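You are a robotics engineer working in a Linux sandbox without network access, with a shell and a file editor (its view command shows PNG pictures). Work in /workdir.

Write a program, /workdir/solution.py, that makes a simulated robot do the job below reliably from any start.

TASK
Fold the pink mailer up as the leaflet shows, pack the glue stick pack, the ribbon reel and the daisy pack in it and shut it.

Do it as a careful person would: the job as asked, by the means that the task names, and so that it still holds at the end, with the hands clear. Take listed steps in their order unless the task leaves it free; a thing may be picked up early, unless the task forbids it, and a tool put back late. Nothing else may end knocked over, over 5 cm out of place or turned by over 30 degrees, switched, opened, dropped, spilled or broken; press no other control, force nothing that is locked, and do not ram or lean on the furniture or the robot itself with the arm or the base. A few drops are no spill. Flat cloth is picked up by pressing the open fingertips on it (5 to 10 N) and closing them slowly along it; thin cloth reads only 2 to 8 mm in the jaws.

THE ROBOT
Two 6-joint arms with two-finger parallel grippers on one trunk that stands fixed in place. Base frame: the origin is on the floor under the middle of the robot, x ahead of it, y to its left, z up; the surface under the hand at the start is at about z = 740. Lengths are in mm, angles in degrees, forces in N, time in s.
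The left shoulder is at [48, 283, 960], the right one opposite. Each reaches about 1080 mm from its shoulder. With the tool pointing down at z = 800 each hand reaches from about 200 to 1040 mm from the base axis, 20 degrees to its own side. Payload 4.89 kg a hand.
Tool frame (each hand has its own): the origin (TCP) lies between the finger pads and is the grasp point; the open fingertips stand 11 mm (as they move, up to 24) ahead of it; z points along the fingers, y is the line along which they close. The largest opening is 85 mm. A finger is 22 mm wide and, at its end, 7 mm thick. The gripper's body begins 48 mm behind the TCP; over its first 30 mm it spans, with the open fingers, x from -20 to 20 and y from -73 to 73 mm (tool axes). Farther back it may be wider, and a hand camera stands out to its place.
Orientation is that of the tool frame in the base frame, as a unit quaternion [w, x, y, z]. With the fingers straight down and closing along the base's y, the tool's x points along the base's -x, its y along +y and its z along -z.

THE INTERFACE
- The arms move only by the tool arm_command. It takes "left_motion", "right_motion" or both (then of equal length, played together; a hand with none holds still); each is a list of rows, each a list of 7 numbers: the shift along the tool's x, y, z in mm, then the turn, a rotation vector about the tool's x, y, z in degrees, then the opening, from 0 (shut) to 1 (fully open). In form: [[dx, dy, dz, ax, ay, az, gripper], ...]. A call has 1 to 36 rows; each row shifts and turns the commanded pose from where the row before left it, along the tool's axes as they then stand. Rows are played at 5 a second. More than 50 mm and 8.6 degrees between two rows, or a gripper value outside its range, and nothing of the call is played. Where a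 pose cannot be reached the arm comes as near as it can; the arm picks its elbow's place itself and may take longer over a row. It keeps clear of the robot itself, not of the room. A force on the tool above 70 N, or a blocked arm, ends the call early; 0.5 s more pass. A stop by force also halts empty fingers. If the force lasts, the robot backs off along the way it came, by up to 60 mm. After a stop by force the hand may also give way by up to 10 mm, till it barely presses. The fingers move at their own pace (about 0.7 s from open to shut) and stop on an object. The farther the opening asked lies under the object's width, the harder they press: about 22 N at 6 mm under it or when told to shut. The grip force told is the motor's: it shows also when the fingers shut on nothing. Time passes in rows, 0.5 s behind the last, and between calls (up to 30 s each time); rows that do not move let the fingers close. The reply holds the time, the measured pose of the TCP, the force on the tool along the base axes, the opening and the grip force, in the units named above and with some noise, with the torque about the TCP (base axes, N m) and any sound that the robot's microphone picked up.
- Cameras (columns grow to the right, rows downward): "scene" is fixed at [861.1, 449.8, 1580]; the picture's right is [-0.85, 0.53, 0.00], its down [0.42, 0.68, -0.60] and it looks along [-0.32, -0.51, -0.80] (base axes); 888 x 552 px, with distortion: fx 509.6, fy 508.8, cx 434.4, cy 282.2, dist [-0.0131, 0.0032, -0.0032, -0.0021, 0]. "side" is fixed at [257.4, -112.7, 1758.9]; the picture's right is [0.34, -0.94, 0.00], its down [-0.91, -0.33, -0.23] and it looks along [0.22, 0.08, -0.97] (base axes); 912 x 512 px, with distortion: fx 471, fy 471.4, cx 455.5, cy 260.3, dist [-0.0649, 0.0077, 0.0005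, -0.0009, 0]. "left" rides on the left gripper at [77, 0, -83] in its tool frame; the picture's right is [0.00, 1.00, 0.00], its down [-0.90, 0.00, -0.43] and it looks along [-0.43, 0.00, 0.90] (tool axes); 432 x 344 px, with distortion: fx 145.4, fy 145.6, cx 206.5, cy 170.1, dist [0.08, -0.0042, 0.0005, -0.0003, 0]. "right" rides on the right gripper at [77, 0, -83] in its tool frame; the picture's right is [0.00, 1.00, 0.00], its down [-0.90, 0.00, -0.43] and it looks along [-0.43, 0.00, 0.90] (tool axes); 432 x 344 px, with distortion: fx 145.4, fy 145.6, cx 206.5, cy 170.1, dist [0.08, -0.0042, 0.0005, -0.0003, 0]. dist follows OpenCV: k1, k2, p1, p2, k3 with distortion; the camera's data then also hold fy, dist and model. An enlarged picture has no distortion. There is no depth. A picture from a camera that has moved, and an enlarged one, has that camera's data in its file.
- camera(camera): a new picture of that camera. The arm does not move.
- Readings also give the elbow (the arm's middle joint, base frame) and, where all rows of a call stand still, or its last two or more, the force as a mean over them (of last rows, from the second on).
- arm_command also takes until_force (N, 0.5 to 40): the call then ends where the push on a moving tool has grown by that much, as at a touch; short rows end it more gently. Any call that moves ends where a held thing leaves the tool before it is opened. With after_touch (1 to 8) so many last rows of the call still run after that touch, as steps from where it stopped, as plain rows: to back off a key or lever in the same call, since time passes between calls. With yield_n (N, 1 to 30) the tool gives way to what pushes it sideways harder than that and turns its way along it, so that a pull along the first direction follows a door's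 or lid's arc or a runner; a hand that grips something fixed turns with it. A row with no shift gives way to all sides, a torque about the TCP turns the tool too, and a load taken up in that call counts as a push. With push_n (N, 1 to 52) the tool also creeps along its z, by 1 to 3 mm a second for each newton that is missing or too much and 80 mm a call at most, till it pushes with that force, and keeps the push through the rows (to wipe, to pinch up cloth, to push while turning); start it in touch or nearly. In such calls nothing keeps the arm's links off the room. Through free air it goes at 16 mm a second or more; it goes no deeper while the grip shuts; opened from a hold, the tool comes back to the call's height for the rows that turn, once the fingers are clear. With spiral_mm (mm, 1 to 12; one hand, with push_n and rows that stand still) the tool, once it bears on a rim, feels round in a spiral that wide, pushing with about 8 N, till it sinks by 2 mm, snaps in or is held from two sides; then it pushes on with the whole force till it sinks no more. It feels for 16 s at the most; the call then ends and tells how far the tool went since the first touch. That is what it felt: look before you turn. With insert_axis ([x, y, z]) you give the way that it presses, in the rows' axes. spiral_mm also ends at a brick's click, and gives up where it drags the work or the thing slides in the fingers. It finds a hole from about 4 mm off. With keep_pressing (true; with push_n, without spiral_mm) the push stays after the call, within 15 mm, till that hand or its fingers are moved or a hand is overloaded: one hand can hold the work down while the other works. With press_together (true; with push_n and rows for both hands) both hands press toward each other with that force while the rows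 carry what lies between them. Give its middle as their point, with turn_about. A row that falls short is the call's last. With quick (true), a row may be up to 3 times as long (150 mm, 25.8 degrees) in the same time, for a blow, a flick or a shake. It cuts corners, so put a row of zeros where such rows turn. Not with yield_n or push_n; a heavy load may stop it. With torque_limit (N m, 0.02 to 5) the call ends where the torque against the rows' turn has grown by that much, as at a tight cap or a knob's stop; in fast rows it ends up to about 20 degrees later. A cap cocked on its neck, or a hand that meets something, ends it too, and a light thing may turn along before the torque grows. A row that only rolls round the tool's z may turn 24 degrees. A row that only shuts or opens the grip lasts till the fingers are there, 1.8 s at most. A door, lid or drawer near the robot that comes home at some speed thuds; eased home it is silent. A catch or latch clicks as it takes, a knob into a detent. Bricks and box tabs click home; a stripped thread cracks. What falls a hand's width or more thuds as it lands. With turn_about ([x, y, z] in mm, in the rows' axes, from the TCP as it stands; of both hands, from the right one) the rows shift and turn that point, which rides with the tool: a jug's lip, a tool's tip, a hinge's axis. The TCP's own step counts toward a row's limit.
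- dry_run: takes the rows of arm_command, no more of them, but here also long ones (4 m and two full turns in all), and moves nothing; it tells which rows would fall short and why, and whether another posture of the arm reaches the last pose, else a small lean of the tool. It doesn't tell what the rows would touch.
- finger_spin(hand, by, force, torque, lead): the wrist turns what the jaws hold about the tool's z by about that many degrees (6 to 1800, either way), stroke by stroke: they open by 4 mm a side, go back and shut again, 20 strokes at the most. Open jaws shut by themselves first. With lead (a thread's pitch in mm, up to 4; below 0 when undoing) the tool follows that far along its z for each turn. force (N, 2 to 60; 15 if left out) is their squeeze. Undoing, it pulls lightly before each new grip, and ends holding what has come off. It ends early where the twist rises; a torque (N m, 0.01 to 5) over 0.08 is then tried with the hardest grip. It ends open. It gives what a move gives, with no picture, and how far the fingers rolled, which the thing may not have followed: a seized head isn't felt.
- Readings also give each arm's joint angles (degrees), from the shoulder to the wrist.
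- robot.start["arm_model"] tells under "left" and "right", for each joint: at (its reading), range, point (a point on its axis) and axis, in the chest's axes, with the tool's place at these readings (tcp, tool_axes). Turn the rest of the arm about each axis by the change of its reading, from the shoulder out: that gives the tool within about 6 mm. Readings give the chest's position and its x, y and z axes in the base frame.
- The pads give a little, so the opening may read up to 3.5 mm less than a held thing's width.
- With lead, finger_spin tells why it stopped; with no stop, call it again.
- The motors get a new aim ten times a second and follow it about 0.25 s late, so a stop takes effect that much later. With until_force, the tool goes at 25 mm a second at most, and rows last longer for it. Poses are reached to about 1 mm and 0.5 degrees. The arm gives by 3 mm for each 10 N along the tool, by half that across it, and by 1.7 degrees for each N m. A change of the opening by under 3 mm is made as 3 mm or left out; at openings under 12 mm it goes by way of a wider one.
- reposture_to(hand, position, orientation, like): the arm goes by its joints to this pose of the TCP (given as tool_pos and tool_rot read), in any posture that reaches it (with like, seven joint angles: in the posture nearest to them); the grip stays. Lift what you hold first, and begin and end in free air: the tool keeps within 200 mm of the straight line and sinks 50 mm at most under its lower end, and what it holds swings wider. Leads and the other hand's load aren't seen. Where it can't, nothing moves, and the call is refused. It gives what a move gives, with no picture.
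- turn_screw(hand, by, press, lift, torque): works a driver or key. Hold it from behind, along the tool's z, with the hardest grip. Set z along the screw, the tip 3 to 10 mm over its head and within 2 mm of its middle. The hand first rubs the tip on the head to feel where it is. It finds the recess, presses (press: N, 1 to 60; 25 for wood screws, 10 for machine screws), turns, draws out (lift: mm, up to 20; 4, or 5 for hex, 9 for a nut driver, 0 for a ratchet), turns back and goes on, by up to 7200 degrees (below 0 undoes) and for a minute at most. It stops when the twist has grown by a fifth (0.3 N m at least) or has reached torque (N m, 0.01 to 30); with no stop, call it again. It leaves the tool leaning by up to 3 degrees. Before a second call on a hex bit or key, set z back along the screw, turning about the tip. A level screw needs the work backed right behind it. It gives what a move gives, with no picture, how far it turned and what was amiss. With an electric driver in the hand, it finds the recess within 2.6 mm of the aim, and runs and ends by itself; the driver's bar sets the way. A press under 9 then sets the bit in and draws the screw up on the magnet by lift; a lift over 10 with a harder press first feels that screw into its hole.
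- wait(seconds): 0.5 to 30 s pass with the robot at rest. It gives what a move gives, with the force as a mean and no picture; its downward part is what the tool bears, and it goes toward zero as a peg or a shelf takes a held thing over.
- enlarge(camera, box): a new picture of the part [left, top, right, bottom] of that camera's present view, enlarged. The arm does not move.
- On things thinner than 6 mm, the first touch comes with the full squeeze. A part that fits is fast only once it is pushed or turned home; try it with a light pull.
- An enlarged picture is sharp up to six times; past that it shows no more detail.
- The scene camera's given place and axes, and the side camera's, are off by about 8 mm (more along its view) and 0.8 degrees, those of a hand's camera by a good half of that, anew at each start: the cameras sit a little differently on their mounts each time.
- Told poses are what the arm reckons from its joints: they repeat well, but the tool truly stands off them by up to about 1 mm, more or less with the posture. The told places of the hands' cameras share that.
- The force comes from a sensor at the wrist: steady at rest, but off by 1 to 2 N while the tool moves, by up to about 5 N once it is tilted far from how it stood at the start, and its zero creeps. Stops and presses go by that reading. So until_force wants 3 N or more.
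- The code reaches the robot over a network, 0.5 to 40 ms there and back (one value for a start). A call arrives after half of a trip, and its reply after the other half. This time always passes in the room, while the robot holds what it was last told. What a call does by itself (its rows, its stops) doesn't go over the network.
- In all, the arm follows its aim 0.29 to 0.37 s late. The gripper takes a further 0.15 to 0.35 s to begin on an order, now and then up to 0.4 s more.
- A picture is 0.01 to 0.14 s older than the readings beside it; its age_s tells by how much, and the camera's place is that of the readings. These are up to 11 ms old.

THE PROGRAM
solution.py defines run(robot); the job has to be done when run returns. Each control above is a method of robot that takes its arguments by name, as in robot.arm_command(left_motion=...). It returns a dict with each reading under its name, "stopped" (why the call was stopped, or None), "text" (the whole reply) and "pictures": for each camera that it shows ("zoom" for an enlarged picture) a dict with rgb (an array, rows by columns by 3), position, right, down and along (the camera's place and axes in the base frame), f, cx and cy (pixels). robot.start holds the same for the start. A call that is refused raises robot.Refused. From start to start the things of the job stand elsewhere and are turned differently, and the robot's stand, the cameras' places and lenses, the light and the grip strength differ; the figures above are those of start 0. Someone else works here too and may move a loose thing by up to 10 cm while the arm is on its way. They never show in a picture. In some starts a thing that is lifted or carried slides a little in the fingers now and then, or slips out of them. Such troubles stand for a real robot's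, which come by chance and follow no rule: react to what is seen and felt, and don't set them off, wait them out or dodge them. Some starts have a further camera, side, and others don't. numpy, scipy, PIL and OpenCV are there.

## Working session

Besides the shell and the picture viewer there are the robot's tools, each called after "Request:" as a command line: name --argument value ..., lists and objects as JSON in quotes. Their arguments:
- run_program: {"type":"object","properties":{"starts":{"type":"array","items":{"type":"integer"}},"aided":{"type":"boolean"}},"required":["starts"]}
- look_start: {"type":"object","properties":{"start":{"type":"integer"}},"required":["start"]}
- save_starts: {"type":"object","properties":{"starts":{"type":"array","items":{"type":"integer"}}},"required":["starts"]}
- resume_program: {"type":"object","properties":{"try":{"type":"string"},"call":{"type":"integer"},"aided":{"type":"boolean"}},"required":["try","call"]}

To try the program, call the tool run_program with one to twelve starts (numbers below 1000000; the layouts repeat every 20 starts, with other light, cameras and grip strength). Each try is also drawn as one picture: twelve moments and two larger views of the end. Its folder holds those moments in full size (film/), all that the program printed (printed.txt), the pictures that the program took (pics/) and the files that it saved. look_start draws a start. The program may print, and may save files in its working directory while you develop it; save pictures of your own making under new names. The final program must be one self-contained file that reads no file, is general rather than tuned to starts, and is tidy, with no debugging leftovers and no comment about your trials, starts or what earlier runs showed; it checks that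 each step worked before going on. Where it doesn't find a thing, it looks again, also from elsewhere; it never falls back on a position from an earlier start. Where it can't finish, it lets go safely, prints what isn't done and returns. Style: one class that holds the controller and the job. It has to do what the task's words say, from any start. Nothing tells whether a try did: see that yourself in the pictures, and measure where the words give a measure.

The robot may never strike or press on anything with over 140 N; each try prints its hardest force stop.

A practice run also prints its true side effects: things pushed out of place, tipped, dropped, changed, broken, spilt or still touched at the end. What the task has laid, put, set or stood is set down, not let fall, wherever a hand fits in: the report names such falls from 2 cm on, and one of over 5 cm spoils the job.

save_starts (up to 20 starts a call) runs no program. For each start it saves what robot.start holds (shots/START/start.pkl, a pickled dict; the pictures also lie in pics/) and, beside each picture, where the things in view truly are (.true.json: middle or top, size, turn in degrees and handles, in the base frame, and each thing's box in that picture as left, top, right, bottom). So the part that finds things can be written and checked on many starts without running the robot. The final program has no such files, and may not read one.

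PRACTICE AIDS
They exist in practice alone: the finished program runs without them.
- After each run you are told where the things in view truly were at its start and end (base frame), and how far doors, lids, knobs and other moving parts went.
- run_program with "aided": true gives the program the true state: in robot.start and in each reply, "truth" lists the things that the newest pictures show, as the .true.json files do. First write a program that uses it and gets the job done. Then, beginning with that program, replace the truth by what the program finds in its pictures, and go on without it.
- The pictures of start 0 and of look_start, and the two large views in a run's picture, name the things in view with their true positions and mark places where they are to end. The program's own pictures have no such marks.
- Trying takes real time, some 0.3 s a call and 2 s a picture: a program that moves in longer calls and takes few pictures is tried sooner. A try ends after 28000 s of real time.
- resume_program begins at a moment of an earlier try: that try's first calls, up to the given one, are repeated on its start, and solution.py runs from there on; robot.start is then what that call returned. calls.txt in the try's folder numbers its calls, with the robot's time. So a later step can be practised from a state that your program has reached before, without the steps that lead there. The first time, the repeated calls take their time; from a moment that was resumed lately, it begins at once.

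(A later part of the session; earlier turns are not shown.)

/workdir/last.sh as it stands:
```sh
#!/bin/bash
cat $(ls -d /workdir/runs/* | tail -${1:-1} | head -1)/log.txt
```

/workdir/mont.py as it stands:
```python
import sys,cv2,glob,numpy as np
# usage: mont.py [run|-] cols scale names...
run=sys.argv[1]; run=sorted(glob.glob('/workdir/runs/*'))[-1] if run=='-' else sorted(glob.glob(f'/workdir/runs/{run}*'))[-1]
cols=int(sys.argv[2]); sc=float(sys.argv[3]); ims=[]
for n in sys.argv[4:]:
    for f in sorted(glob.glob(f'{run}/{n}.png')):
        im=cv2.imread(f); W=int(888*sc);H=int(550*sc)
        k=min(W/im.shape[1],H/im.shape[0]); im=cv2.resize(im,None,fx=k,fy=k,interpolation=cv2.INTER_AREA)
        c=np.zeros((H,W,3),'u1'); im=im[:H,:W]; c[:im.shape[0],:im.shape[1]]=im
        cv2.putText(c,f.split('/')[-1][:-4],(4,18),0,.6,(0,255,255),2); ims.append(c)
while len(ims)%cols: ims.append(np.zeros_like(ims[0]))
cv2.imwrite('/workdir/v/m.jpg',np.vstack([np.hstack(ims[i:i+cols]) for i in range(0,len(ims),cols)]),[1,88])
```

Request:
resume_program --try "022_start14" --call 16 --aided true

```text
start 14: the program ran to its end; ended at 68 s after 15 calls; force stops 0; side effects: kit box is still touched; picture: runs/024_start14/film.png
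truly, at the start (base frame, mm): pink mailer middle [551.0, -69.0, 741.0], turned -92.0 degrees; glue stick pack middle [592.0, 287.0, 748.0], turned 16.0 degrees; pink mailer inside top [555.0, -69.0, 743.0], turned -92.0 degrees; ribbon reel middle [499.0, -401.0, 749.0], turned 79.0 degrees; daisy pack middle [617.0, -387.0, 749.0], turned 105.0 degrees; pink mailer left back ear middle [643.0, 48.0, 741.0], turned to 0.0 degrees (shut 90.0, open 0.0); pink mailer left outer wall middle [557.0, 61.0, 741.0], turned to -0.0 degrees (shut 90.0, open 0.0); pink mailer left wall top middle [558.0, 96.0, 741.0], turned to 0.0 degrees (shut 90.0, open 0.0); pink mailer left lid wing middle [731.0, 34.0, 741.0], turned to 0.0 degrees (shut 90.0, open 0.0); pink mailer left inner wall middle [560.0, 130.0, 741.0], turned to 0.0 degrees (shut 90.0, open 0.0); pink mailer back wall middle [640.0, -72.0, 741.0], turned to -0.0 degrees (shut 90.0, open 0.0); pink mailer right inner wall middle [543.0, -268.0, 741.0], turned to 0.0 degrees (shut 90.0, open 0.0); pink mailer lid middle [726.0, -76.0, 741.0], turned to -0.0 degrees (shut 90.0, open 0.0); pink mailer right wall top middle [545.0, -234.0, 741.0], turned to 0.0 degrees (shut 90.0, open 0.0); pink mailer left front ear middle [470.0, 55.0, 741.0], turned to -0.0 degrees (shut 90.0, open 0.0); pink mailer right outer wall middle [546.0, -199.0, 741.0], turned to -0.0 degrees (shut 90.0, open 0.0)
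truly, at the end (base frame, mm): pink mailer middle [590.0, -91.0, 741.0], turned 0.0 degrees; glue stick pack middle [592.0, 287.0, 748.0], turned 16.0 degrees; pink mailer inside top [590.0, -87.0, 743.0], turned 0.0 degrees; ribbon reel middle [499.0, -401.0, 749.0], turned 79.0 degrees; daisy pack middle [617.0, -387.0, 749.0], turned 105.0 degrees; pink mailer front wall middle [590.0, -170.0, 763.0], turned to 43.0 degrees (shut 90.0, open 0.0); pink mailer tuck flap middle [589.0, 167.0, 742.0], turned to -0.0 degrees (shut 90.0, open 0.0); pink mailer right front ear middle [710.0, -169.0, 762.0], turned to 0.0 degrees (shut 90.0, open 0.0); pink mailer left front ear middle [470.0, -169.0, 762.0], turned to 0.0 degrees (shut 90.0, open 0.0); pink mailer lid middle [589.0, 84.0, 742.0], turned to 0.1 degrees (shut 90.0, open 0.0); pink mailer back wall middle [590.0, -2.0, 742.0], turned to -0.0 degrees (shut 90.0, open 0.0); pink mailer right outer wall middle [720.0, -90.0, 742.0], turned to 0.1 degrees (shut 90.0, open 0.0); pink mailer left outer wall middle [460.0, -91.0, 742.0], turned to 0.1 degrees (shut 90.0, open 0.0); pink mailer right lid wing middle [700.0, 84.0, 742.0], turned to 0.1 degrees (shut 90.0, open 0.0); pink mailer left lid wing middle [479.0, 84.0, 742.0], turned to 0.1 degrees (shut 90.0, open 0.0); pink mailer right wall top middle [755.0, -90.0, 742.0], turned to -0.0 degrees (shut 90.0, open 0.0)
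truly, parts that move: pink mailer left back ear turns from 90 (shut) to 0 (open) degrees: 0 at the start, 0 to 0.1 on the way, 0.1 at the end; pink mailer left outer wall turns from 90 (shut) to 0 (open) degrees: -0 at the start, -0 to 0.1 on the way, 0.1 at the end; pink mailer left wall top turns from 90 (shut) to 0 (open) degrees: 0 at the start, 0 to 0 on the way, -0 at the end; pink mailer left lid wing turns from 90 (shut) to 0 (open) degrees: 0 at the start, 0 to 0.1 on the way, 0.1 at the end; pink mailer left inner wall turns from 90 (shut) to 0 (open) degrees: 0 at the start, 0 to 0 on the way, 0 at the end; pink mailer back wall turns from 90 (shut) to 0 (open) degrees: -0 at the start, -0 to 0.2 on the way, -0 at the end; pink mailer right inner wall turns from 90 (shut) to 0 (open) degrees: 0 at the start, 0 to 0 on the way, -0 at the end; pink mailer lid turns from 90 (shut) to 0 (open) degrees: -0 at the start, -0 to 0.1 on the way, 0.1 at the end
```

```bash
cd /workdir; ./last.sh; python3 mont.py - 2 0.8 b1 fail
```

```text
[3] tilted | r 28.4,-84.0,34.6 F -0.6,-1.9,0.3 w2.8 box 0,-1,14,0d,2 FW=32
[  0. 256.   3.]
[4] under | l -0.8,266.9,15.8 F 1.6,1.1,-1.6 box 0,-1,14,0d,2 FW=32
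[8] let go | r 27.9,-132.6,72.3 F -1.1,-2.3,0.6 w26.0 box 0,-1,2,0d,0 FW=43
[12] held | l -1.2,267.0,16.1 F 0.6,0.4,-1.3 e -1.2,-0.1,-0.4 | r 0.3,-39.3,10.0 F -3.3,-5.7,23.1 e -0.7,-2.9,6.6 w85.5 box 0,-1,1,0d,0 FW=43
[13]  | l -0.9,254.3,68.6 F 1.5,-0.3,-1.9 box 0,-1,1,0d,0 FW=43
ABORT BW -0.0
```

```bash
cd /workdir && ls && cat lib.py && cat steps.py && cat exp.py && cat mk.sh last.sh
```

```text
__pycache__
arms.py
dry.py
exp.py
last.sh
lib.py
mk.sh
model.py
mont.py
pics
runs
shots
solution.py
start0
steps.py
tools.py
v
import numpy as np, cv2, json, time
from scipy.spatial.transform import Rotation as Rot
_log=open('log.txt','w')
def print(*a):
    _log.write(' '.join(str(x) for x in a)+'\n'); _log.flush()
def unit(v):
    v=np.asarray(v,float); return v/np.linalg.norm(v)
def rot(axis,deg): return Rot.from_rotvec(unit(axis)*np.radians(deg)).as_matrix()
def frame(z,x):
    z=unit(z); x=np.asarray(x,float); x=unit(x-z*(x@z)); return np.column_stack([x,np.cross(z,x),z])
def proj(cam,P):
    d=np.asarray(P,float)-np.array(cam['position']); x=d@np.array(cam['right']);y=d@np.array(cam['down']);z=d@np.array(cam['along'])
    x=x/z;y=y/z
    if cam.get('dist') is not None:
        k1,k2,p1,p2,k3=cam['dist']; r=x*x+y*y; s=1+k1*r+k2*r*r
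        x,y=x*s+2*p1*x*y+p2*(r+2*x*x),y*s+p1*(r+2*y*y)+2*p2*x*y
    return np.stack([cam['f']*x+cam['cx'],cam.get('fy',cam['f'])*y+cam['cy']],-1)
X,Y,Z=np.eye(3)
def tiplen(g):
    # reach of the fingertips beyond the TCP at opening g
    w=85*g/2
    return 11+ (np.sqrt(57.15**2-(w-5.1)**2)-np.sqrt(57.15**2-(42.5-5.1)**2))*13/13.7
class Dev:
    def __init__(s,robot):
        s.r=robot; s.last=robot.start; s.fake=type(robot).__name__=='Fake'; s.n=0; s.dirty={}; s.cmd={}; s.g={}
        s.cams=dict(robot.start.get('pictures') or {})
        for h in('left','right'):
            s.sync(h); s.g[h]=min(1,max(0,s.last[h+'_width']/85))
        s.o=np.zeros(3); s.B=np.eye(3); s.th={}; s.t0=time.time()
        s.upd(robot.start)
    def upd(s,r):
        for t in r.get('truth') or []: s.th[t['name']]=t
    def meas(s,h):
        q=s.last[h+'_tool_rot']; return np.array(s.last[h+'_tool_pos'],float),Rot.from_quat([q[1],q[2],q[3],q[0]]).as_matrix()
    def sync(s,h): s.cmd[h]=s.meas(h)
    def setbox(s):
        if s.fake and s.n: return
        m=s.th['pink mailer']; c=np.array(m['centre'],float); a=np.radians(m['yaw'])
        s.o=np.array([c[0],c[1],740.]); s.B=rot(Z,np.degrees(a))
    def W(s,p): return s.o+s.B@np.asarray(p,float)
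    def L(s,p): return s.B.T@(np.asarray(p,float)-s.o)
    def wp(s,tip,R,g=0,off=(0,0,0)):
        "waypoint from a fingertip point and orientation in the box frame"
        Rw=s.B@R
        return (s.W(tip)-Rw@(np.array([0,0,tiplen(g)])+off),Rw,g)
    def tip(s,h,off=(0,0,0)):
        p,R=s.meas(h); return s.L(p+R@(np.array([0,0,tiplen(s.last[h+'_width']/85)])+off))
    def F(s,h): return s.B.T@np.array(s.last.get(h+'_mean force') or s.last[h+'_contact_force'])
    def move(s,left=None,right=None,step=40,astep=8,hold=0,**kw):
        paths={h:(w if isinstance(w,list) else [w]) for h,w in(('left',left),('right',right)) if w is not None}
        n=max(len(w) for w in paths.values())
        for h in paths: paths[h]=paths[h]+[paths[h][-1]]*(n-len(paths[h]))
        rows={h:[] for h in paths}; cur={h:s.cmd[h] for h in paths}
        for i in range(n):
            k=1
            for h in paths:
                p,R,g=paths[h][i]; p0,R0=cur[h]
                k=max(k,int(np.ceil(np.linalg.norm(p-p0)/step)),int(np.ceil(np.degrees(Rot.from_matrix(R0.T@R).magnitude())/astep)))
            for h in paths:
                p,R,g=paths[h][i]; p0,R0=cur[h]; rv=Rot.from_matrix(R0.T@R).as_rotvec()/k; Rc=R0
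                for j in range(k):
                    rows[h].append([*(Rc.T@(p-p0)/k),*np.degrees(rv),g]); Rc=Rc@Rot.from_rotvec(rv).as_matrix()
                cur[h]=(p,R); s.g[h]=g
        for h in paths: rows[h]+=[[0,0,0,0,0,0,s.g[h]]]*hold
        N=len(next(iter(rows.values())))
        for a in range(0,N,36):
            r=s.r.arm_command(**{h+'_motion':[[float(v) for v in x] for x in rows[h][a:a+36]] for h in rows},**kw)
            s.last=r; s.upd(r); s.n+=1
            extra={k:v for k,v in r.items() if not any(k.endswith(e) for e in('tool_pos','tool_rot','_force','mean force','moment','width','angles','elbow','z of')) and k not in('t','text','pictures','truth','chest position','chest axes','stopped')}
            extra={k:v for k,v in extra.items() if 'as much as was asked' not in str(v) and 'still pressing' not in k and k!='stops so far'}
            if extra: print('   *',str(extra)[:230])
            if any('out of reach' in k for k in extra): s.snap('fail',rad=400); raise SystemExit
            if r['stopped']:
                if 'as much as was asked' not in r['stopped']: print('   stopped:',r['stopped'])
                for h in ('left','right'): s.sync(h)
                return r
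        for h in paths: s.cmd[h]=cur[h]
        for h in paths:
            p,R=s.meas(h); f=R.T@s.B@s.F(h)
            if 'push_n' in kw or 'yield_n' in kw: s.cmd[h]=(p-R@(f*[.22,.22,.33]),R); s.dirty[h]=True
            elif s.dirty.get(h) and np.linalg.norm(f)<2.5: s.sync(h); s.dirty[h]=False
            elif np.linalg.norm(f)<2.5 and np.linalg.norm(p-s.cmd[h][0])>1.5:
                print('   resync',h,np.round(s.B.T@(p-s.cmd[h][0]),1)); s.sync(h)
        return r
    def rel(s,h,d,g=None,**kw):
        p,R=s.cmd[h]; return s.move(**{h:(p+s.B@np.asarray(d,float),R,s.g[h] if g is None else g)},**kw)
    def ax(s,h,v): return [float(x) for x in s.cmd[h][1].T@s.B@unit(v)]
    def show(s,tag='',hands='lr',ang=None):
        o=f'[{s.n}] {tag}'
        f=lambda v:','.join(f'{x:.1f}' for x in v)
        for h in('left','right'):
            if h[0] not in hands: continue
            p,R=s.meas(h); e=p-s.cmd[h][0]
            o+=f' | {h[0]} {f(s.tip(h))} F {f(s.F(h))}'+(f' e {f(s.B.T@e)}' if np.linalg.norm(e)>1.2 else '')+(f' w{s.last[h+"_width"]:.1f}' if s.last[h+"_width"]>.2 else '')
        print(o+' '+s.angs(ang))
    def angs(s,only=None):
        ab=lambda n:''.join(w[0] for w in n[12:].split()).upper()
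        m=s.th.get('pink mailer')
        if m is None: return ''
        c=s.L(m['centre']); dy=(m['yaw']-np.degrees(np.arctan2(s.B[1,0],s.B[0,0]))+180)%360-180
        return f"box {c[0]:.0f},{c[1]:.0f},{c[2]:.0f},{dy:.0f}d,{m.get('tilt')} "+' '.join(f"{ab(n)}={t['now']:.0f}" for n,t in sorted(s.th.items()) if 'now' in t and (abs(t['now'])>.6 if only is None else ab(n) in only))
    def angles(s,tag=''):
        ab=lambda n:''.join(w[0] for w in n[12:].split()).upper()
        m=s.th['pink mailer']
        print('    ',tag,'box',np.round(s.L(m['centre']),0),m['yaw'],m.get('tilt'),' '.join(f"{ab(n)}={t['now']:.0f}" for n,t in sorted(s.th.items()) if 'now' in t))
    def snap(s,name,cam='scene',at=(0,30,40),rad=220):
        if cam not in s.cams: s.cams[cam]=s.r.camera(camera=cam)['pictures'][cam]; s.n+=1
        c=s.cams[cam]; P=s.W(at); u,v=proj(c,P); k=rad*c['f']/np.linalg.norm(P-c['position'])
        H,Wd=c['rgb'].shape[:2]
        r=s.r.enlarge(camera=cam,box=[int(max(0,u-k)),int(max(0,v-k*.62)),int(min(Wd,u+k)),int(min(H,v+k*.62))]); s.n+=1
        s.upd(r); s.save(r['pictures']['zoom'],name); return r
    def pic(s,name,cam):
        r=s.r.camera(camera=cam); s.n+=1; s.upd(r); s.save(r['pictures'][cam],name); return r
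    def save(s,p,n):
        cv2.imwrite(n+'.png',cv2.cvtColor(p['rgb'],cv2.COLOR_RGB2BGR))
        json.dump({a:(np.asarray(b).tolist() if not isinstance(b,str) else b) for a,b in p.items() if a!='rgb'},open(n+'.json','w'))
np.set_printoptions(suppress=True,precision=2,linewidth=200)
SIDE={'left':1,'right':-1}
def wrist_frame(h,p,z):
    "tool orientation with the last joint at zero, for a TCP p and a tool axis z"
    s=SIDE[h]; w=(p-242*z)[:2]-[60,420*s]
    a=np.arctan2(w[1],w[0])+s*np.arcsin(134/np.linalg.norm(w))
    n=np.array([-np.sin(a),np.cos(a),0])
    return frame(z,np.cross(n,z))
def roll_of(h,p,R):
    A=wrist_frame(h,p,R[:,2]).T@R
    return np.degrees(np.arctan2(A[1,0],A[0,0]))
def lean(az,deg,cam):
    "tool whose body leans by deg toward the horizontal direction az, camera toward cam"
    az=unit(az); t=np.radians(deg)
    return frame(-Z*np.cos(t)-az*np.sin(t),cam)
def _swing(s,h,a,b):
    (p0,R0),(p1,R1,g)=a,b
    q0,q1=roll_of(h,p0,R0),roll_of(h,p1,R1)
    if abs(q1)>173: print('   ! roll',h,round(q1))
    n=int(max(1,np.ceil(np.linalg.norm(p1-p0)/45),np.ceil((abs(q1-q0)+np.degrees(np.arccos(np.clip(R0[:,2]@R1[:,2],-1,1))))/7.5)))
    out=[]
    for t in np.arange(1,n+1)/n:
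        p=p0+(p1-p0)*t; z=unit(R0[:,2]*(1-t)+R1[:,2]*t)
        out.append((p,wrist_frame(h,p,z)@rot(Z,q0+(q1-q0)*t),g))
    return out
def go(s,left=None,right=None,**kw):
    "free motion through waypoints, rolling the way the wrist allows"
    P={}
    for h,w in(('left',left),('right',right)):
        if w is None: continue
        cur=s.cmd[h]; P[h]=[]
        for x in (w if isinstance(w,list) else [w]):
            P[h]+=_swing(s,h,cur,x); cur=x[:2]
    return s.move(**P,step=49,astep=8.5,**kw)
def up(s,h,z,g=None):
    p,R=s.cmd[h]; return (np.array([p[0],p[1],740.+z]),R,s.g[h] if g is None else g)
def back_off(s,h,d,g=None):
    p,R=s.cmd[h]; return (p-R[:,2]*d,R,s.g[h] if g is None else g)
def press(s,h,n,v=(0,0,-1),rows=5,keep=False):
    kw={'keep_pressing':True} if keep else {}
    return s.rel(h,[0,0,0],hold=rows,push_n=n,insert_axis=s.ax(h,v),**kw)
Dev.go=go; Dev.up=up; Dev.back_off=back_off; Dev.press=press
sin=lambda a:np.sin(np.radians(a)); cos=lambda a:np.cos(np.radians(a))
def against(P,n,R,hy=5.):
    "tip centre such that the shut fingertip just touches the plane through P with outward normal n"
    n=unit(n); return np.asarray(P,float)+n*(11*abs(n@R[:,0])+hy*abs(n@R[:,1]))
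def park(h,g=0): return (np.array([450,410.*SIDE[h],1000]),frame(-Z,-X),g)
def find_edge(d,h,v,n):
    p,R=d.meas(h); d.move(**{h:(p+Z*.6,R,0)})
    for k in range(4):
        d.press(h,n,v,rows=6); d.show('edge',h[0])
        if -d.F(h)@v>.75*n or d.fake: return
def front(d,W,H):
    sx=-1 if W=='left' else 1
    RH=lean(Y,28,Y); R=lean(Y,1,-Y); off=np.array([-11.,0,0]); x=28*sx
    d.go(**{W:d.wp([x,-126,70],R,0,off),H:d.wp([0,32,70],RH,1)})
    d.move(**{W:d.wp([x,-125,2],R,0,off),H:d.wp([0,32,8],RH,1)},hold=1)
    d.press(H,40,(0,-.3,-1),keep=True); d.press(W,3,rows=4); d.show('table')
    find_edge(d,W,Y,17)
    t=d.tip(W,off); y0=t[1]+119.4; z0=t[2]
    def arc(a,dl,sl=0):
        return d.wp([x,y0-56.5-(62.9-dl)*cos(a),z0+(62.9-dl)*sin(a)-sl],R,0,off)
    for aa in ((3,7,11,15,20,25),(30,35,40,45,50)):
        d.move(**{W:[arc(a,4.5) for a in aa]},hold=1); d.show(aa[-1],W[0])
    d.move(**{W:[d.wp([x,-123,44],R,0,off),d.wp([x,-123,9],R,0,off)]},step=15); d.show('out',W[0])
    if d.th['pink mailer front wall']['now']<12: return False
    d.move(**{W:[arc(a,0,15) for a in(22,30,38,46,54)]},hold=1); d.show('54',W[0])
    d.move(**{W:[d.wp([x,y,z],R,0,off) for y,z in((-78,40),(-60,42))]},step=10,hold=1); d.show('up',W[0])
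    RP=lean(Y,0,-X*sx)
    d.go(**{W:[d.wp([x,-105,42],R,0,off),d.wp([x,-110,75],R,0,off),d.wp([x,-85,75],RP,.8)]})
    d.move(**{W:[d.wp([x,-85,30],RP,.8),d.wp([x,-70,31],RP,.6),d.wp([x,-56,34],RP,.45)]},step=15); d.show('pre',W[0])
    d.move(**{W:[d.wp([x,-56.5+k,34],RP,g) for k,g in((3,.3),(3,.2),(1,.1),(0,0))]},hold=4); d.show('pinch',W[0])
    d.move(**{H:d.wp([0,50,70],RH,1)}); d.go(**{H:park(H,1)})
    return d.last[W+'_width']>.5
def pinch_front(d,W,a=48):
    sx=-SIDE[W]; RP=lean(-Y,90-a,-X*sx); x=28*sx
    P=lambda r:[x,-56.5-r*cos(a),1.5+r*sin(a)]
    d.go(**{W:[d.wp(P(95),RP,.45)]})
    d.move(**{W:d.wp(P(38),RP,.45)},step=20); d.show('pre',W[0])
    d.move(**{W:d.wp(P(38),RP,0)},hold=4); d.show('pinch',W[0])
    swing_front(d,W,a,90)
    return d.last[W+'_width']>.5
def need(d,name,lo,hi=999):
    if d.fake: return
    v=[t['now'] for n,t in d.th.items() if ''.join(w[0] for w in n[12:].split()).upper()==name][0]
    if not lo<=v<=hi: print('ABORT',name,v); d.snap('fail',rad=300); raise SystemExit
def carry(d,W,o1,yaw1,c=(0,60,0)):
    c=np.array(c,float); p,R=d.cmd[W]; pl=d.L(p); Rl=d.B.T@R
    yaw0=np.degrees(np.arctan2(d.B[1,0],d.B[0,0])); dy=(yaw1-yaw0+180)%360-180
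    c0=d.W(c); c1=np.array([*o1,740.])+rot(Z,yaw1)@c; n=int(max(abs(dy)/6,np.linalg.norm(c1-c0)/20))+1; P=[]
    for t in np.arange(1,n+1)/n:
        B=rot(Z,yaw0+dy*t); P.append((c0+(c1-c0)*t+B@(pl-c),B@Rl,0))
    d.move(**{W:P},hold=2); d.o=np.array([*o1,740.]); d.B=rot(Z,yaw1); d.show('carried',W[0])
def swing_front(d,W,a0,a1):
    p,R=d.cmd[W]; c=d.W([0,-56.5,1.5]); ax=d.B@-X; n=int(abs(a1-a0)/8)+1
    d.move(**{W:[(c+rot(ax,a)@(p-c),rot(ax,a)@R,0) for a in np.linspace(0,a1-a0,n+1)[1:]]})
def let_go(d,W):
    p,R=d.cmd[W]; d.move(**{W:(p,R,.3)},hold=2); d.move(**{W:d.back_off(W,70)}); d.show('let go',W[0])
def back(d,W,H):
    off=np.array([-11.,0,0]); R=lambda t:lean(Y,t,Y)
    d.go(**{W:[d.wp([0,310,110],R(50),0,off),d.wp([0,310,40],R(50),0,off)]})
    swing_front(d,H,90,34); d.rel(H,Z*15); d.show('tilted',H[0]); print(d.L(d.th['pink mailer tuck flap']['centre']) if 'pink mailer tuck flap' in d.th else '')
    d.move(**{W:[d.wp([0,305,25],R(50),0,off),d.wp([0,260,25],R(50),0,off)]},step=20); d.show('under',W[0])
    d.rel(H,-Z*15); swing_front(d,H,34,43); let_go(d,H)
    RH=lean(-Y,30,-Y); c=np.array([11.,0,0])
    d.go(**{H:[d.wp([0,-70,120],RH,1),d.wp([0,-47,60],RH,1,c)]})
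    d.move(**{H:d.wp([0,-47,3],RH,1,c)},hold=1,step=20)
    d.press(H,15,(0,.2,-1),rows=3); p,Rh=d.cmd[H]; q=d.W(d.tip(H,c))
    d.move(**{H:[(q+rot(d.B@X,a)@(p-q),rot(d.B@X,a)@Rh,1) for a in(4,8,12,16)]},hold=3,push_n=22,keep_pressing=True,insert_axis=d.ax(H,(0,.2,-1))); d.show('held')
    def arc(a,r,t): return d.wp([0,56.5+r*cos(a),r*sin(a)],R(t),0,off)
    def on(a,r):
        n=np.array([0,sin(a),-cos(a)]); return d.wp(against(np.array([0,56.5+r*cos(a),1.5+r*sin(a)])+1.5*n,n,R(45)),R(45),0)
    for seg in [[arc(14,205,50),arc(22,206,50)],[arc(30,207,50),arc(42,207,48)],[arc(54,207,45),arc(66,205,45)],[on(73,160),on(80,110)],[on(86,75),on(92,50)],[on(105,44),on(120,44)],[on(130,44),on(140,44)],[on(146,44)]]:
        d.move(**{W:seg},step=15,astep=6,hold=1); d.show('',W[0]); need(d,'BW',10)
    d.snap('b1',at=(0,0,80),rad=300); need(d,'BW',120)
    for w in(0,5,10,20,30):
        if w: d.move(**{W:[on(a,44) for a in(100,120,135,144)]},step=15); d.last=d.r.wait(seconds=w); d.upd(d.last); d.show('held',W[0])
        d.move(**{W:[on(a,44) for a in(130,110,90,65)]},step=15,hold=1); d.show(f'rest {w} t={d.last["t"]}','')
    d.last=d.r.wait(seconds=20); d.upd(d.last); d.show('later','')
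def run(robot):
    d=Dev(robot); d.setbox(); d.g['right']=0; back(d,'left','right')
    print(d.last['t'],time.time()-d.t0)
cd /workdir; cat lib.py steps.py ${1:-exp.py} > solution.py; python3 -m py_compile solution.py
#!/bin/bash
cat $(ls -d /workdir/runs/* | tail -${1:-1} | head -1)/log.txt
```

```bash
cd /workdir && cat model.py && cat arms.py && cat dry.py && cat mont.py && cat tools.py; ls v | head -50
```

```text
"""offline clearance model: gripper parts as boxes, box panels as point clouds"""
import numpy as np, os, builtins
_d=os.getcwd(); os.chdir('/tmp'); exec(open('/workdir/lib.py').read()); os.chdir(_d); print=builtins.print
def parts(g):
    w=42.5*g; L=tiplen(g); P=[]
    def box(n,c,h,R=np.eye(3)): P.append((n,np.array(c,float),np.array(h,float),R))
    def bar(n,a,b,hx,hw):
        a=np.array([0,*a]);b=np.array([0,*b]); z=unit(b-a); box(n,(a+b)/2,(hx,hw,np.linalg.norm(b-a)/2+hw*.6),frame(z,X))
    kn=np.array([57+11*min(1,g*1.6)**.8,-66-22*g**1.3])
    for s in(1,-1):
        box('pad',(0,s*(w+3.2),L-19),(11,3.2,19)); box('back',(0,s*(w+9),L-24),(9,3,18))
        bar('link',(s*(w+8),L-43),(s*(w+25),L-50),14,5)
        bar('knuckle',(s*(w+25),L-50),(s*kn[0],kn[1]),15,6.5)
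        bar('inner',(s*(w+6),L-42),(s*13,-80),19,6)
        bar('driver',(s*kn[0],kn[1]),(s*31,-88),12,7)
    box('palm',(0,0,-80),(19,40,30)); box('base',(0,0,-172),(37,37,71))
    box('block',(-41,0,-101),(12,17,19)); box('cam',(81,0,-96),(13,13,13),rot(Y,-25)); box('stalk',(55,0,-118),(22,4,4),rot(Y,-25))
    return P
def poly_pts(poly,step=3):
    poly=np.array(poly,float); lo,hi=poly.min(0),poly.max(0)
    G=np.stack(np.meshgrid(np.arange(lo[0],hi[0],step),np.arange(lo[1],hi[1],step)),-1).reshape(-1,2)
    G=G[[cv2.pointPolygonTest(poly.astype('f4'),tuple(map(float,p)),False)>=0 for p in G]]
    E=np.vstack([np.linspace(a,b,int(np.linalg.norm(b-a)/1.5)+2) for a,b in zip(poly,np.roll(poly,-1,0))])
    G=np.vstack([G,E]); return np.column_stack([G,np.full(len(G),1.5)])
rect=lambda x0,x1,y0,y1:[(x0,y0),(x1,y0),(x1,y1),(x0,y1)]
PAN={'base':(None,None,None,rect(-98.3,98.3,-56.5,56.5)),
 'FW':('base',(0,-56.5),-X,rect(-95,95,-119.4,-56.5)),'BW':('base',(0,56.5),X,rect(-95,95,56.5,119.4)),
 'L':('BW',(0,119.4),X,rect(-87,87,119.4,229)),'TF':('L',(0,229),X,[(-82,229),(82,229),(82,270),(77,281),(66,286),(-66,286),(-77,281),(-82,270)])}
for s,n in((1,'R'),(-1,'L')):
    m=lambda P:[(s*x,y) for x,y in P]; ear=[(95,59),(147,59),(147,102),(122,116),(95,117)]
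    PAN[n+'FE']=('FW',(95*s,0),-Y*s,m([(x,-y) for x,y in ear])); PAN[n+'BE']=('BW',(95*s,0),-Y*s,m(ear))
    PAN[n+'OW']=('base',(98.3*s,0),-Y*s,m(rect(98.3,161.3,-58,58))); PAN[n+'WT']=(n+'OW',(161.3*s,0),-Y*s,m(rect(161.3,168,-55,55)))
    PAN[n+'IW']=(n+'WT',(168*s,0),-Y*s,m([(168,-53.5),(228.5,-51),(228.5,51),(168,53.5)]))
    PAN[n+'LW']=('L',(87*s,0),-Y*s,m([(87,122),(100,125),(120,141),(133,158),(140,172),(140,204),(87,223)]))
PTS={k:poly_pts(v[3]) for k,v in PAN.items()}
def place(k,P,A):
    while PAN[k][0]:
        c=np.array([*PAN[k][1],1.5]); P=(P-c)@rot(PAN[k][2],A.get(k,0)).T+c; k=PAN[k][0]
    return P
def cloud(A): return {k:place(k,PTS[k],A) for k in PAN}
def clear(tip,R,g,A,off=(0,0,0),below=8):
    p=np.asarray(tip,float)-R@(np.array([0,0,tiplen(g)])+off); C=cloud(A); out={}
    for n,c,h,Rb in parts(g):
        Rw=R@Rb; cw=p+R@c
        out[n,'table']=min(out.get((n,'table'),1e9),cw[2]-np.abs(Rw[2])@h)
        for k,P in C.items():
            q=np.abs((P-cw)@Rw)-h; d=(np.linalg.norm(np.maximum(q,0),axis=1)+np.minimum(q.max(1),0)).min()-1.5
            out[n,k]=min(out.get((n,k),1e9),d)
    return ' '.join(f'{a}-{b}:{d:.0f}' for (a,b),d in sorted(out.items(),key=lambda t:t[1]) if d<below)
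"""kinematic stand-in for the robot: integrates rows and checks the arms' clearances"""
import numpy as np, pickle
from scipy.spatial.transform import Rotation as Rot
SIDE={'left':1,'right':-1}; Z=np.array([0,0,1.])
def links(h,p,R):
    s=SIDE[h]; z=R[:,2]; Pw=p-242*z; S=np.array([60,420.*s,960]); w=(Pw-S)[:2]
    a=np.arctan2(w[1],w[0])+s*np.arcsin(min(1,134/np.linalg.norm(w)))
    u=np.array([np.cos(a),np.sin(a),0]); n=np.array([-np.sin(a),np.cos(a),0]); o=n*s
    a6=np.cross(z,n); sing=np.linalg.norm(a6); a6/=sing
    W2=Pw-100*a6; W1=W2+127*o; r=(W1-S)@u; hz=W1[2]-960; D=np.hypot(r,hz)
    c=(D*D-425**2-392**2)/(2*425*392); el=np.degrees(np.arccos(np.clip(c,-1,1)))
    up=np.arctan2(hz,r)+np.arccos(np.clip((D*D+425**2-392**2)/(2*425*D),-1,1))
    E=S+425*(np.cos(up)*u+np.sin(up)*Z)
    x0=np.cross(n,z)/sing; roll=np.degrees(np.arctan2(np.cross(x0,R[:,0])@z,x0@R[:,0]))
    C={'base':(S-Z*150,S+Z*10,62),'shoulder':(S,S-o*150,62),'upper':(S-o*138,E-o*138,50),'elbow':(E-o*150,E,58),'fore':(E-7*o,W1,42),
       'w1':(W1+o*15,W2,42),'w2':(W2-a6*20,Pw,42),'w3':(Pw-z*20,p-z*135,40),'hand':(p-z*135,p-z*80,38),
       'kn':(p-z*70-R[:,1]*55,p-z*70+R[:,1]*55,18),'fing':(p-z*70,p+z*10,14),'cam':(p-z*110+R[:,0]*40,p-z*96+R[:,0]*80,16)}
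    return C,dict(elbow=el if c<1 else -(D-817),roll=roll,sing=np.degrees(np.arcsin(min(1,sing))),W1=W1,W2=W2)
T=np.linspace(0,1,12)[:,None]
def seg(a,b):
    P=a[0]+(a[1]-a[0])*T; d=b[1]-b[0]; t=np.clip((P-b[0])@d/(d@d),0,1)
    return np.linalg.norm(P-b[0]-t[:,None]*d,axis=1).min()-a[2]-b[2]
def check(poses,edge=None):
    C={};I={}
    for h in poses: C[h],I[h]=links(h,*poses[h])
    out={}
    out['arms']=min((seg(a,b),i+'/'+j) for i,a in C['left'].items() for j,b in C['right'].items())
    for h in C:
        far=['w1','w2','w3','hand','kn','fing','cam']
        out[h[0]+'self']=min((seg(C[h][i],C[h][j]),i+'/'+j) for i in far for j in('base','shoulder','upper'))
        out[h[0]+'hand']=min((seg(C[h][i],C[h]['fore']),i) for i in('hand','kn','cam','fing'))
        body=[(np.array([60,-420,770.]),np.array([60,420,770.]),75),(np.array([0,0,0.]),np.array([0,0,1800.]),70)]
        out[h[0]+'body']=min((seg(C[h][i],b),i) for i in far+['fore'] for b in body)
        out[h[0]+'table']=min((min(C[h][i][0][2],C[h][i][1][2])-C[h][i][2]-740,i) for i in('w1','w2','w3','fore'))
        out[h[0]+'elbow']=(min(I[h]['elbow']-2,164-I[h]['elbow']),''); out[h[0]+'roll']=(175-abs(I[h]['roll']),''); out[h[0]+'sing']=(I[h]['sing'],'')
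        if edge is not None:
            nrm=np.array([-np.cos(np.radians(36)),0,np.sin(np.radians(36))]); f=np.array([edge+460,0,740.])
            best=(999,'')
            for i,c in C[h].items():
                for P in c[:2]:
                    v=P-f; s=np.clip(v@np.array([nrm[2],0,-nrm[0]]),0,330); q=f+s*np.array([nrm[2],0,-nrm[0]]); q[1]=P[1]
                    best=min(best,(np.linalg.norm(P-q)-c[2],i))
            out[h[0]+'leaf']=best
    out['wall']=min((min(c[0][1],c[1][1])-c[2]+700,i) for i,c in C['right'].items())
    return out
LIM=dict(arms=50,self=40,hand=20,body=75,table=25,elbow=12,roll=2,sing=18,leaf=20,wall=40)
class Fake:
    class Refused(Exception): pass
    def __init__(s,start,edge=None,truth=None):
        s.start=dict(pickle.load(open(f'/workdir/shots/{start}/start.pkl','rb'))); s.pose={}; s.w={}; s.t=0; s.n=0; s.edge=edge; s.worst={}; s.tag=''
        s.start['truth']=truth or []
        for h in SIDE:
            q=s.start[h+'_tool_rot']; s.pose[h]=(np.array(s.start[h+'_tool_pos']),Rot.from_quat([*q[1:],q[0]]).as_matrix()); s.w[h]=85.
    def reply(s):
        r={'stopped':None,'t':s.t,'text':'','pictures':{'zoom':s.start['pictures']['scene'],'scene':s.start['pictures']['scene']}}
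        for h,(p,R) in s.pose.items():
            q=Rot.from_matrix(R).as_quat(); r[h+'_tool_pos']=list(p); r[h+'_tool_rot']=[q[3],*q[:3]]; r[h+'_contact_force']=[0,0,0]; r[h+'_width']=max(s.w[h],3); r[h+'_moment']=[0,0,0]
        return r
    def arm_command(s,left_motion=None,right_motion=None,**kw):
        M={h:m for h,m in(('left',left_motion),('right',right_motion)) if m}; n=len(next(iter(M.values()))); s.n+=1
        assert 1<=n<=36 and all(len(m)==n for m in M.values())
        for i in range(n):
            moved=False
            for h,m in M.items():
                r=np.array(m[i]); p,R=s.pose[h]; k=3 if kw.get('quick') else 1
                assert np.linalg.norm(r[:3])<=50*k and (np.linalg.norm(r[3:6])<=8.6*k or (np.linalg.norm(r[3:5])<1e-6 and abs(r[5])<=24)) and 0<=r[6]<=1,r
                s.pose[h]=(p+R@r[:3],R@Rot.from_rotvec(np.radians(r[3:6])).as_matrix()); s.w[h]=85*r[6]; moved|=bool(np.abs(r[:6]).max()>.3)
            if moved and (i%2 or i==n-1):
                for k,(v,w) in check(s.pose,s.edge).items():
                    lim=LIM.get(k) or LIM[k[1:]]
                    if v<lim and v<s.worst.get((s.tag,k),(1e9,))[0]: s.worst[s.tag,k]=(v,w,s.n)
        s.t+=.2*n+.5; return s.reply()
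    def wait(s,seconds): s.t+=seconds; s.n+=1; return s.reply()
    def camera(s,**k): s.n+=1; return s.reply()
    enlarge=camera
    def report(s): return '; '.join(f'{t}:{k}={v:.0f} {w} #{n}' for (t,k),(v,w,n) in s.worst.items())
import sys,os,json,glob; sys.path.insert(0,'/workdir'); import arms,numpy as np
# usage: dry.py start x y yaw edge [try call]
os.chdir('/tmp'); G={}; exec(open('/workdir/solution.py').read(),G)
st,x,y,yaw,edge=map(float,sys.argv[1:6])
truth=[{'name':'pink mailer','centre':[x,y,741],'yaw':yaw},{'name':'pink mailer front wall','now':50}]
f=arms.Fake(int(st),edge,truth)
for n in('front','carry','let_go','back','ear','side','overfold_front','pinch_front','wing','shut','pack'):
    if n in G:
        def w(fn,n):
            def g(*a,**k): f.tag=n; return fn(*a,**k)
            return g
        G[n]=w(G[n],n)
G['run'](f); print(f.t,f.n,f.report()); print(''.join(l for l in open('/tmp/log.txt') if '!' in l))
import sys,cv2,glob,numpy as np
# usage: mont.py [run|-] cols scale names...
run=sys.argv[1]; run=sorted(glob.glob('/workdir/runs/*'))[-1] if run=='-' else sorted(glob.glob(f'/workdir/runs/{run}*'))[-1]
cols=int(sys.argv[2]); sc=float(sys.argv[3]); ims=[]
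for n in sys.argv[4:]:
    for f in sorted(glob.glob(f'{run}/{n}.png')):
        im=cv2.imread(f); W=int(888*sc);H=int(550*sc)
        k=min(W/im.shape[1],H/im.shape[0]); im=cv2.resize(im,None,fx=k,fy=k,interpolation=cv2.INTER_AREA)
        c=np.zeros((H,W,3),'u1'); im=im[:H,:W]; c[:im.shape[0],:im.shape[1]]=im
        cv2.putText(c,f.split('/')[-1][:-4],(4,18),0,.6,(0,255,255),2); ims.append(c)
while len(ims)%cols: ims.append(np.zeros_like(ims[0]))
cv2.imwrite('/workdir/v/m.jpg',np.vstack([np.hstack(ims[i:i+cols]) for i in range(0,len(ims),cols)]),[1,88])
import json,pickle,numpy as np,cv2
def proj(cam,P):
    d=np.asarray(P,float)-np.array(cam['position']); x=d@np.array(cam['right']);y=d@np.array(cam['down']);z=d@np.array(cam['along'])
    x=x/z;y=y/z
    if cam.get('dist') is not None:
        k1,k2,p1,p2,k3=cam['dist']; r=x*x+y*y; s=1+k1*r+k2*r*r
        x,y=x*s+2*p1*x*y+p2*(r+2*x*x),y*s+p1*(r+2*y*y)+2*p2*x*y
    return np.stack([cam['f']*x+cam['cx'],cam.get('fy',cam['f'])*y+cam['cy']],-1),z
def load(p):
    c=json.load(open(p+'.json')); c['rgb']=cv2.imread(p+'.png')[...,::-1].copy(); return c
blank_rect.png
g.png
m.jpg
scenes0.jpg
scenes1.jpg
top.jpg
```

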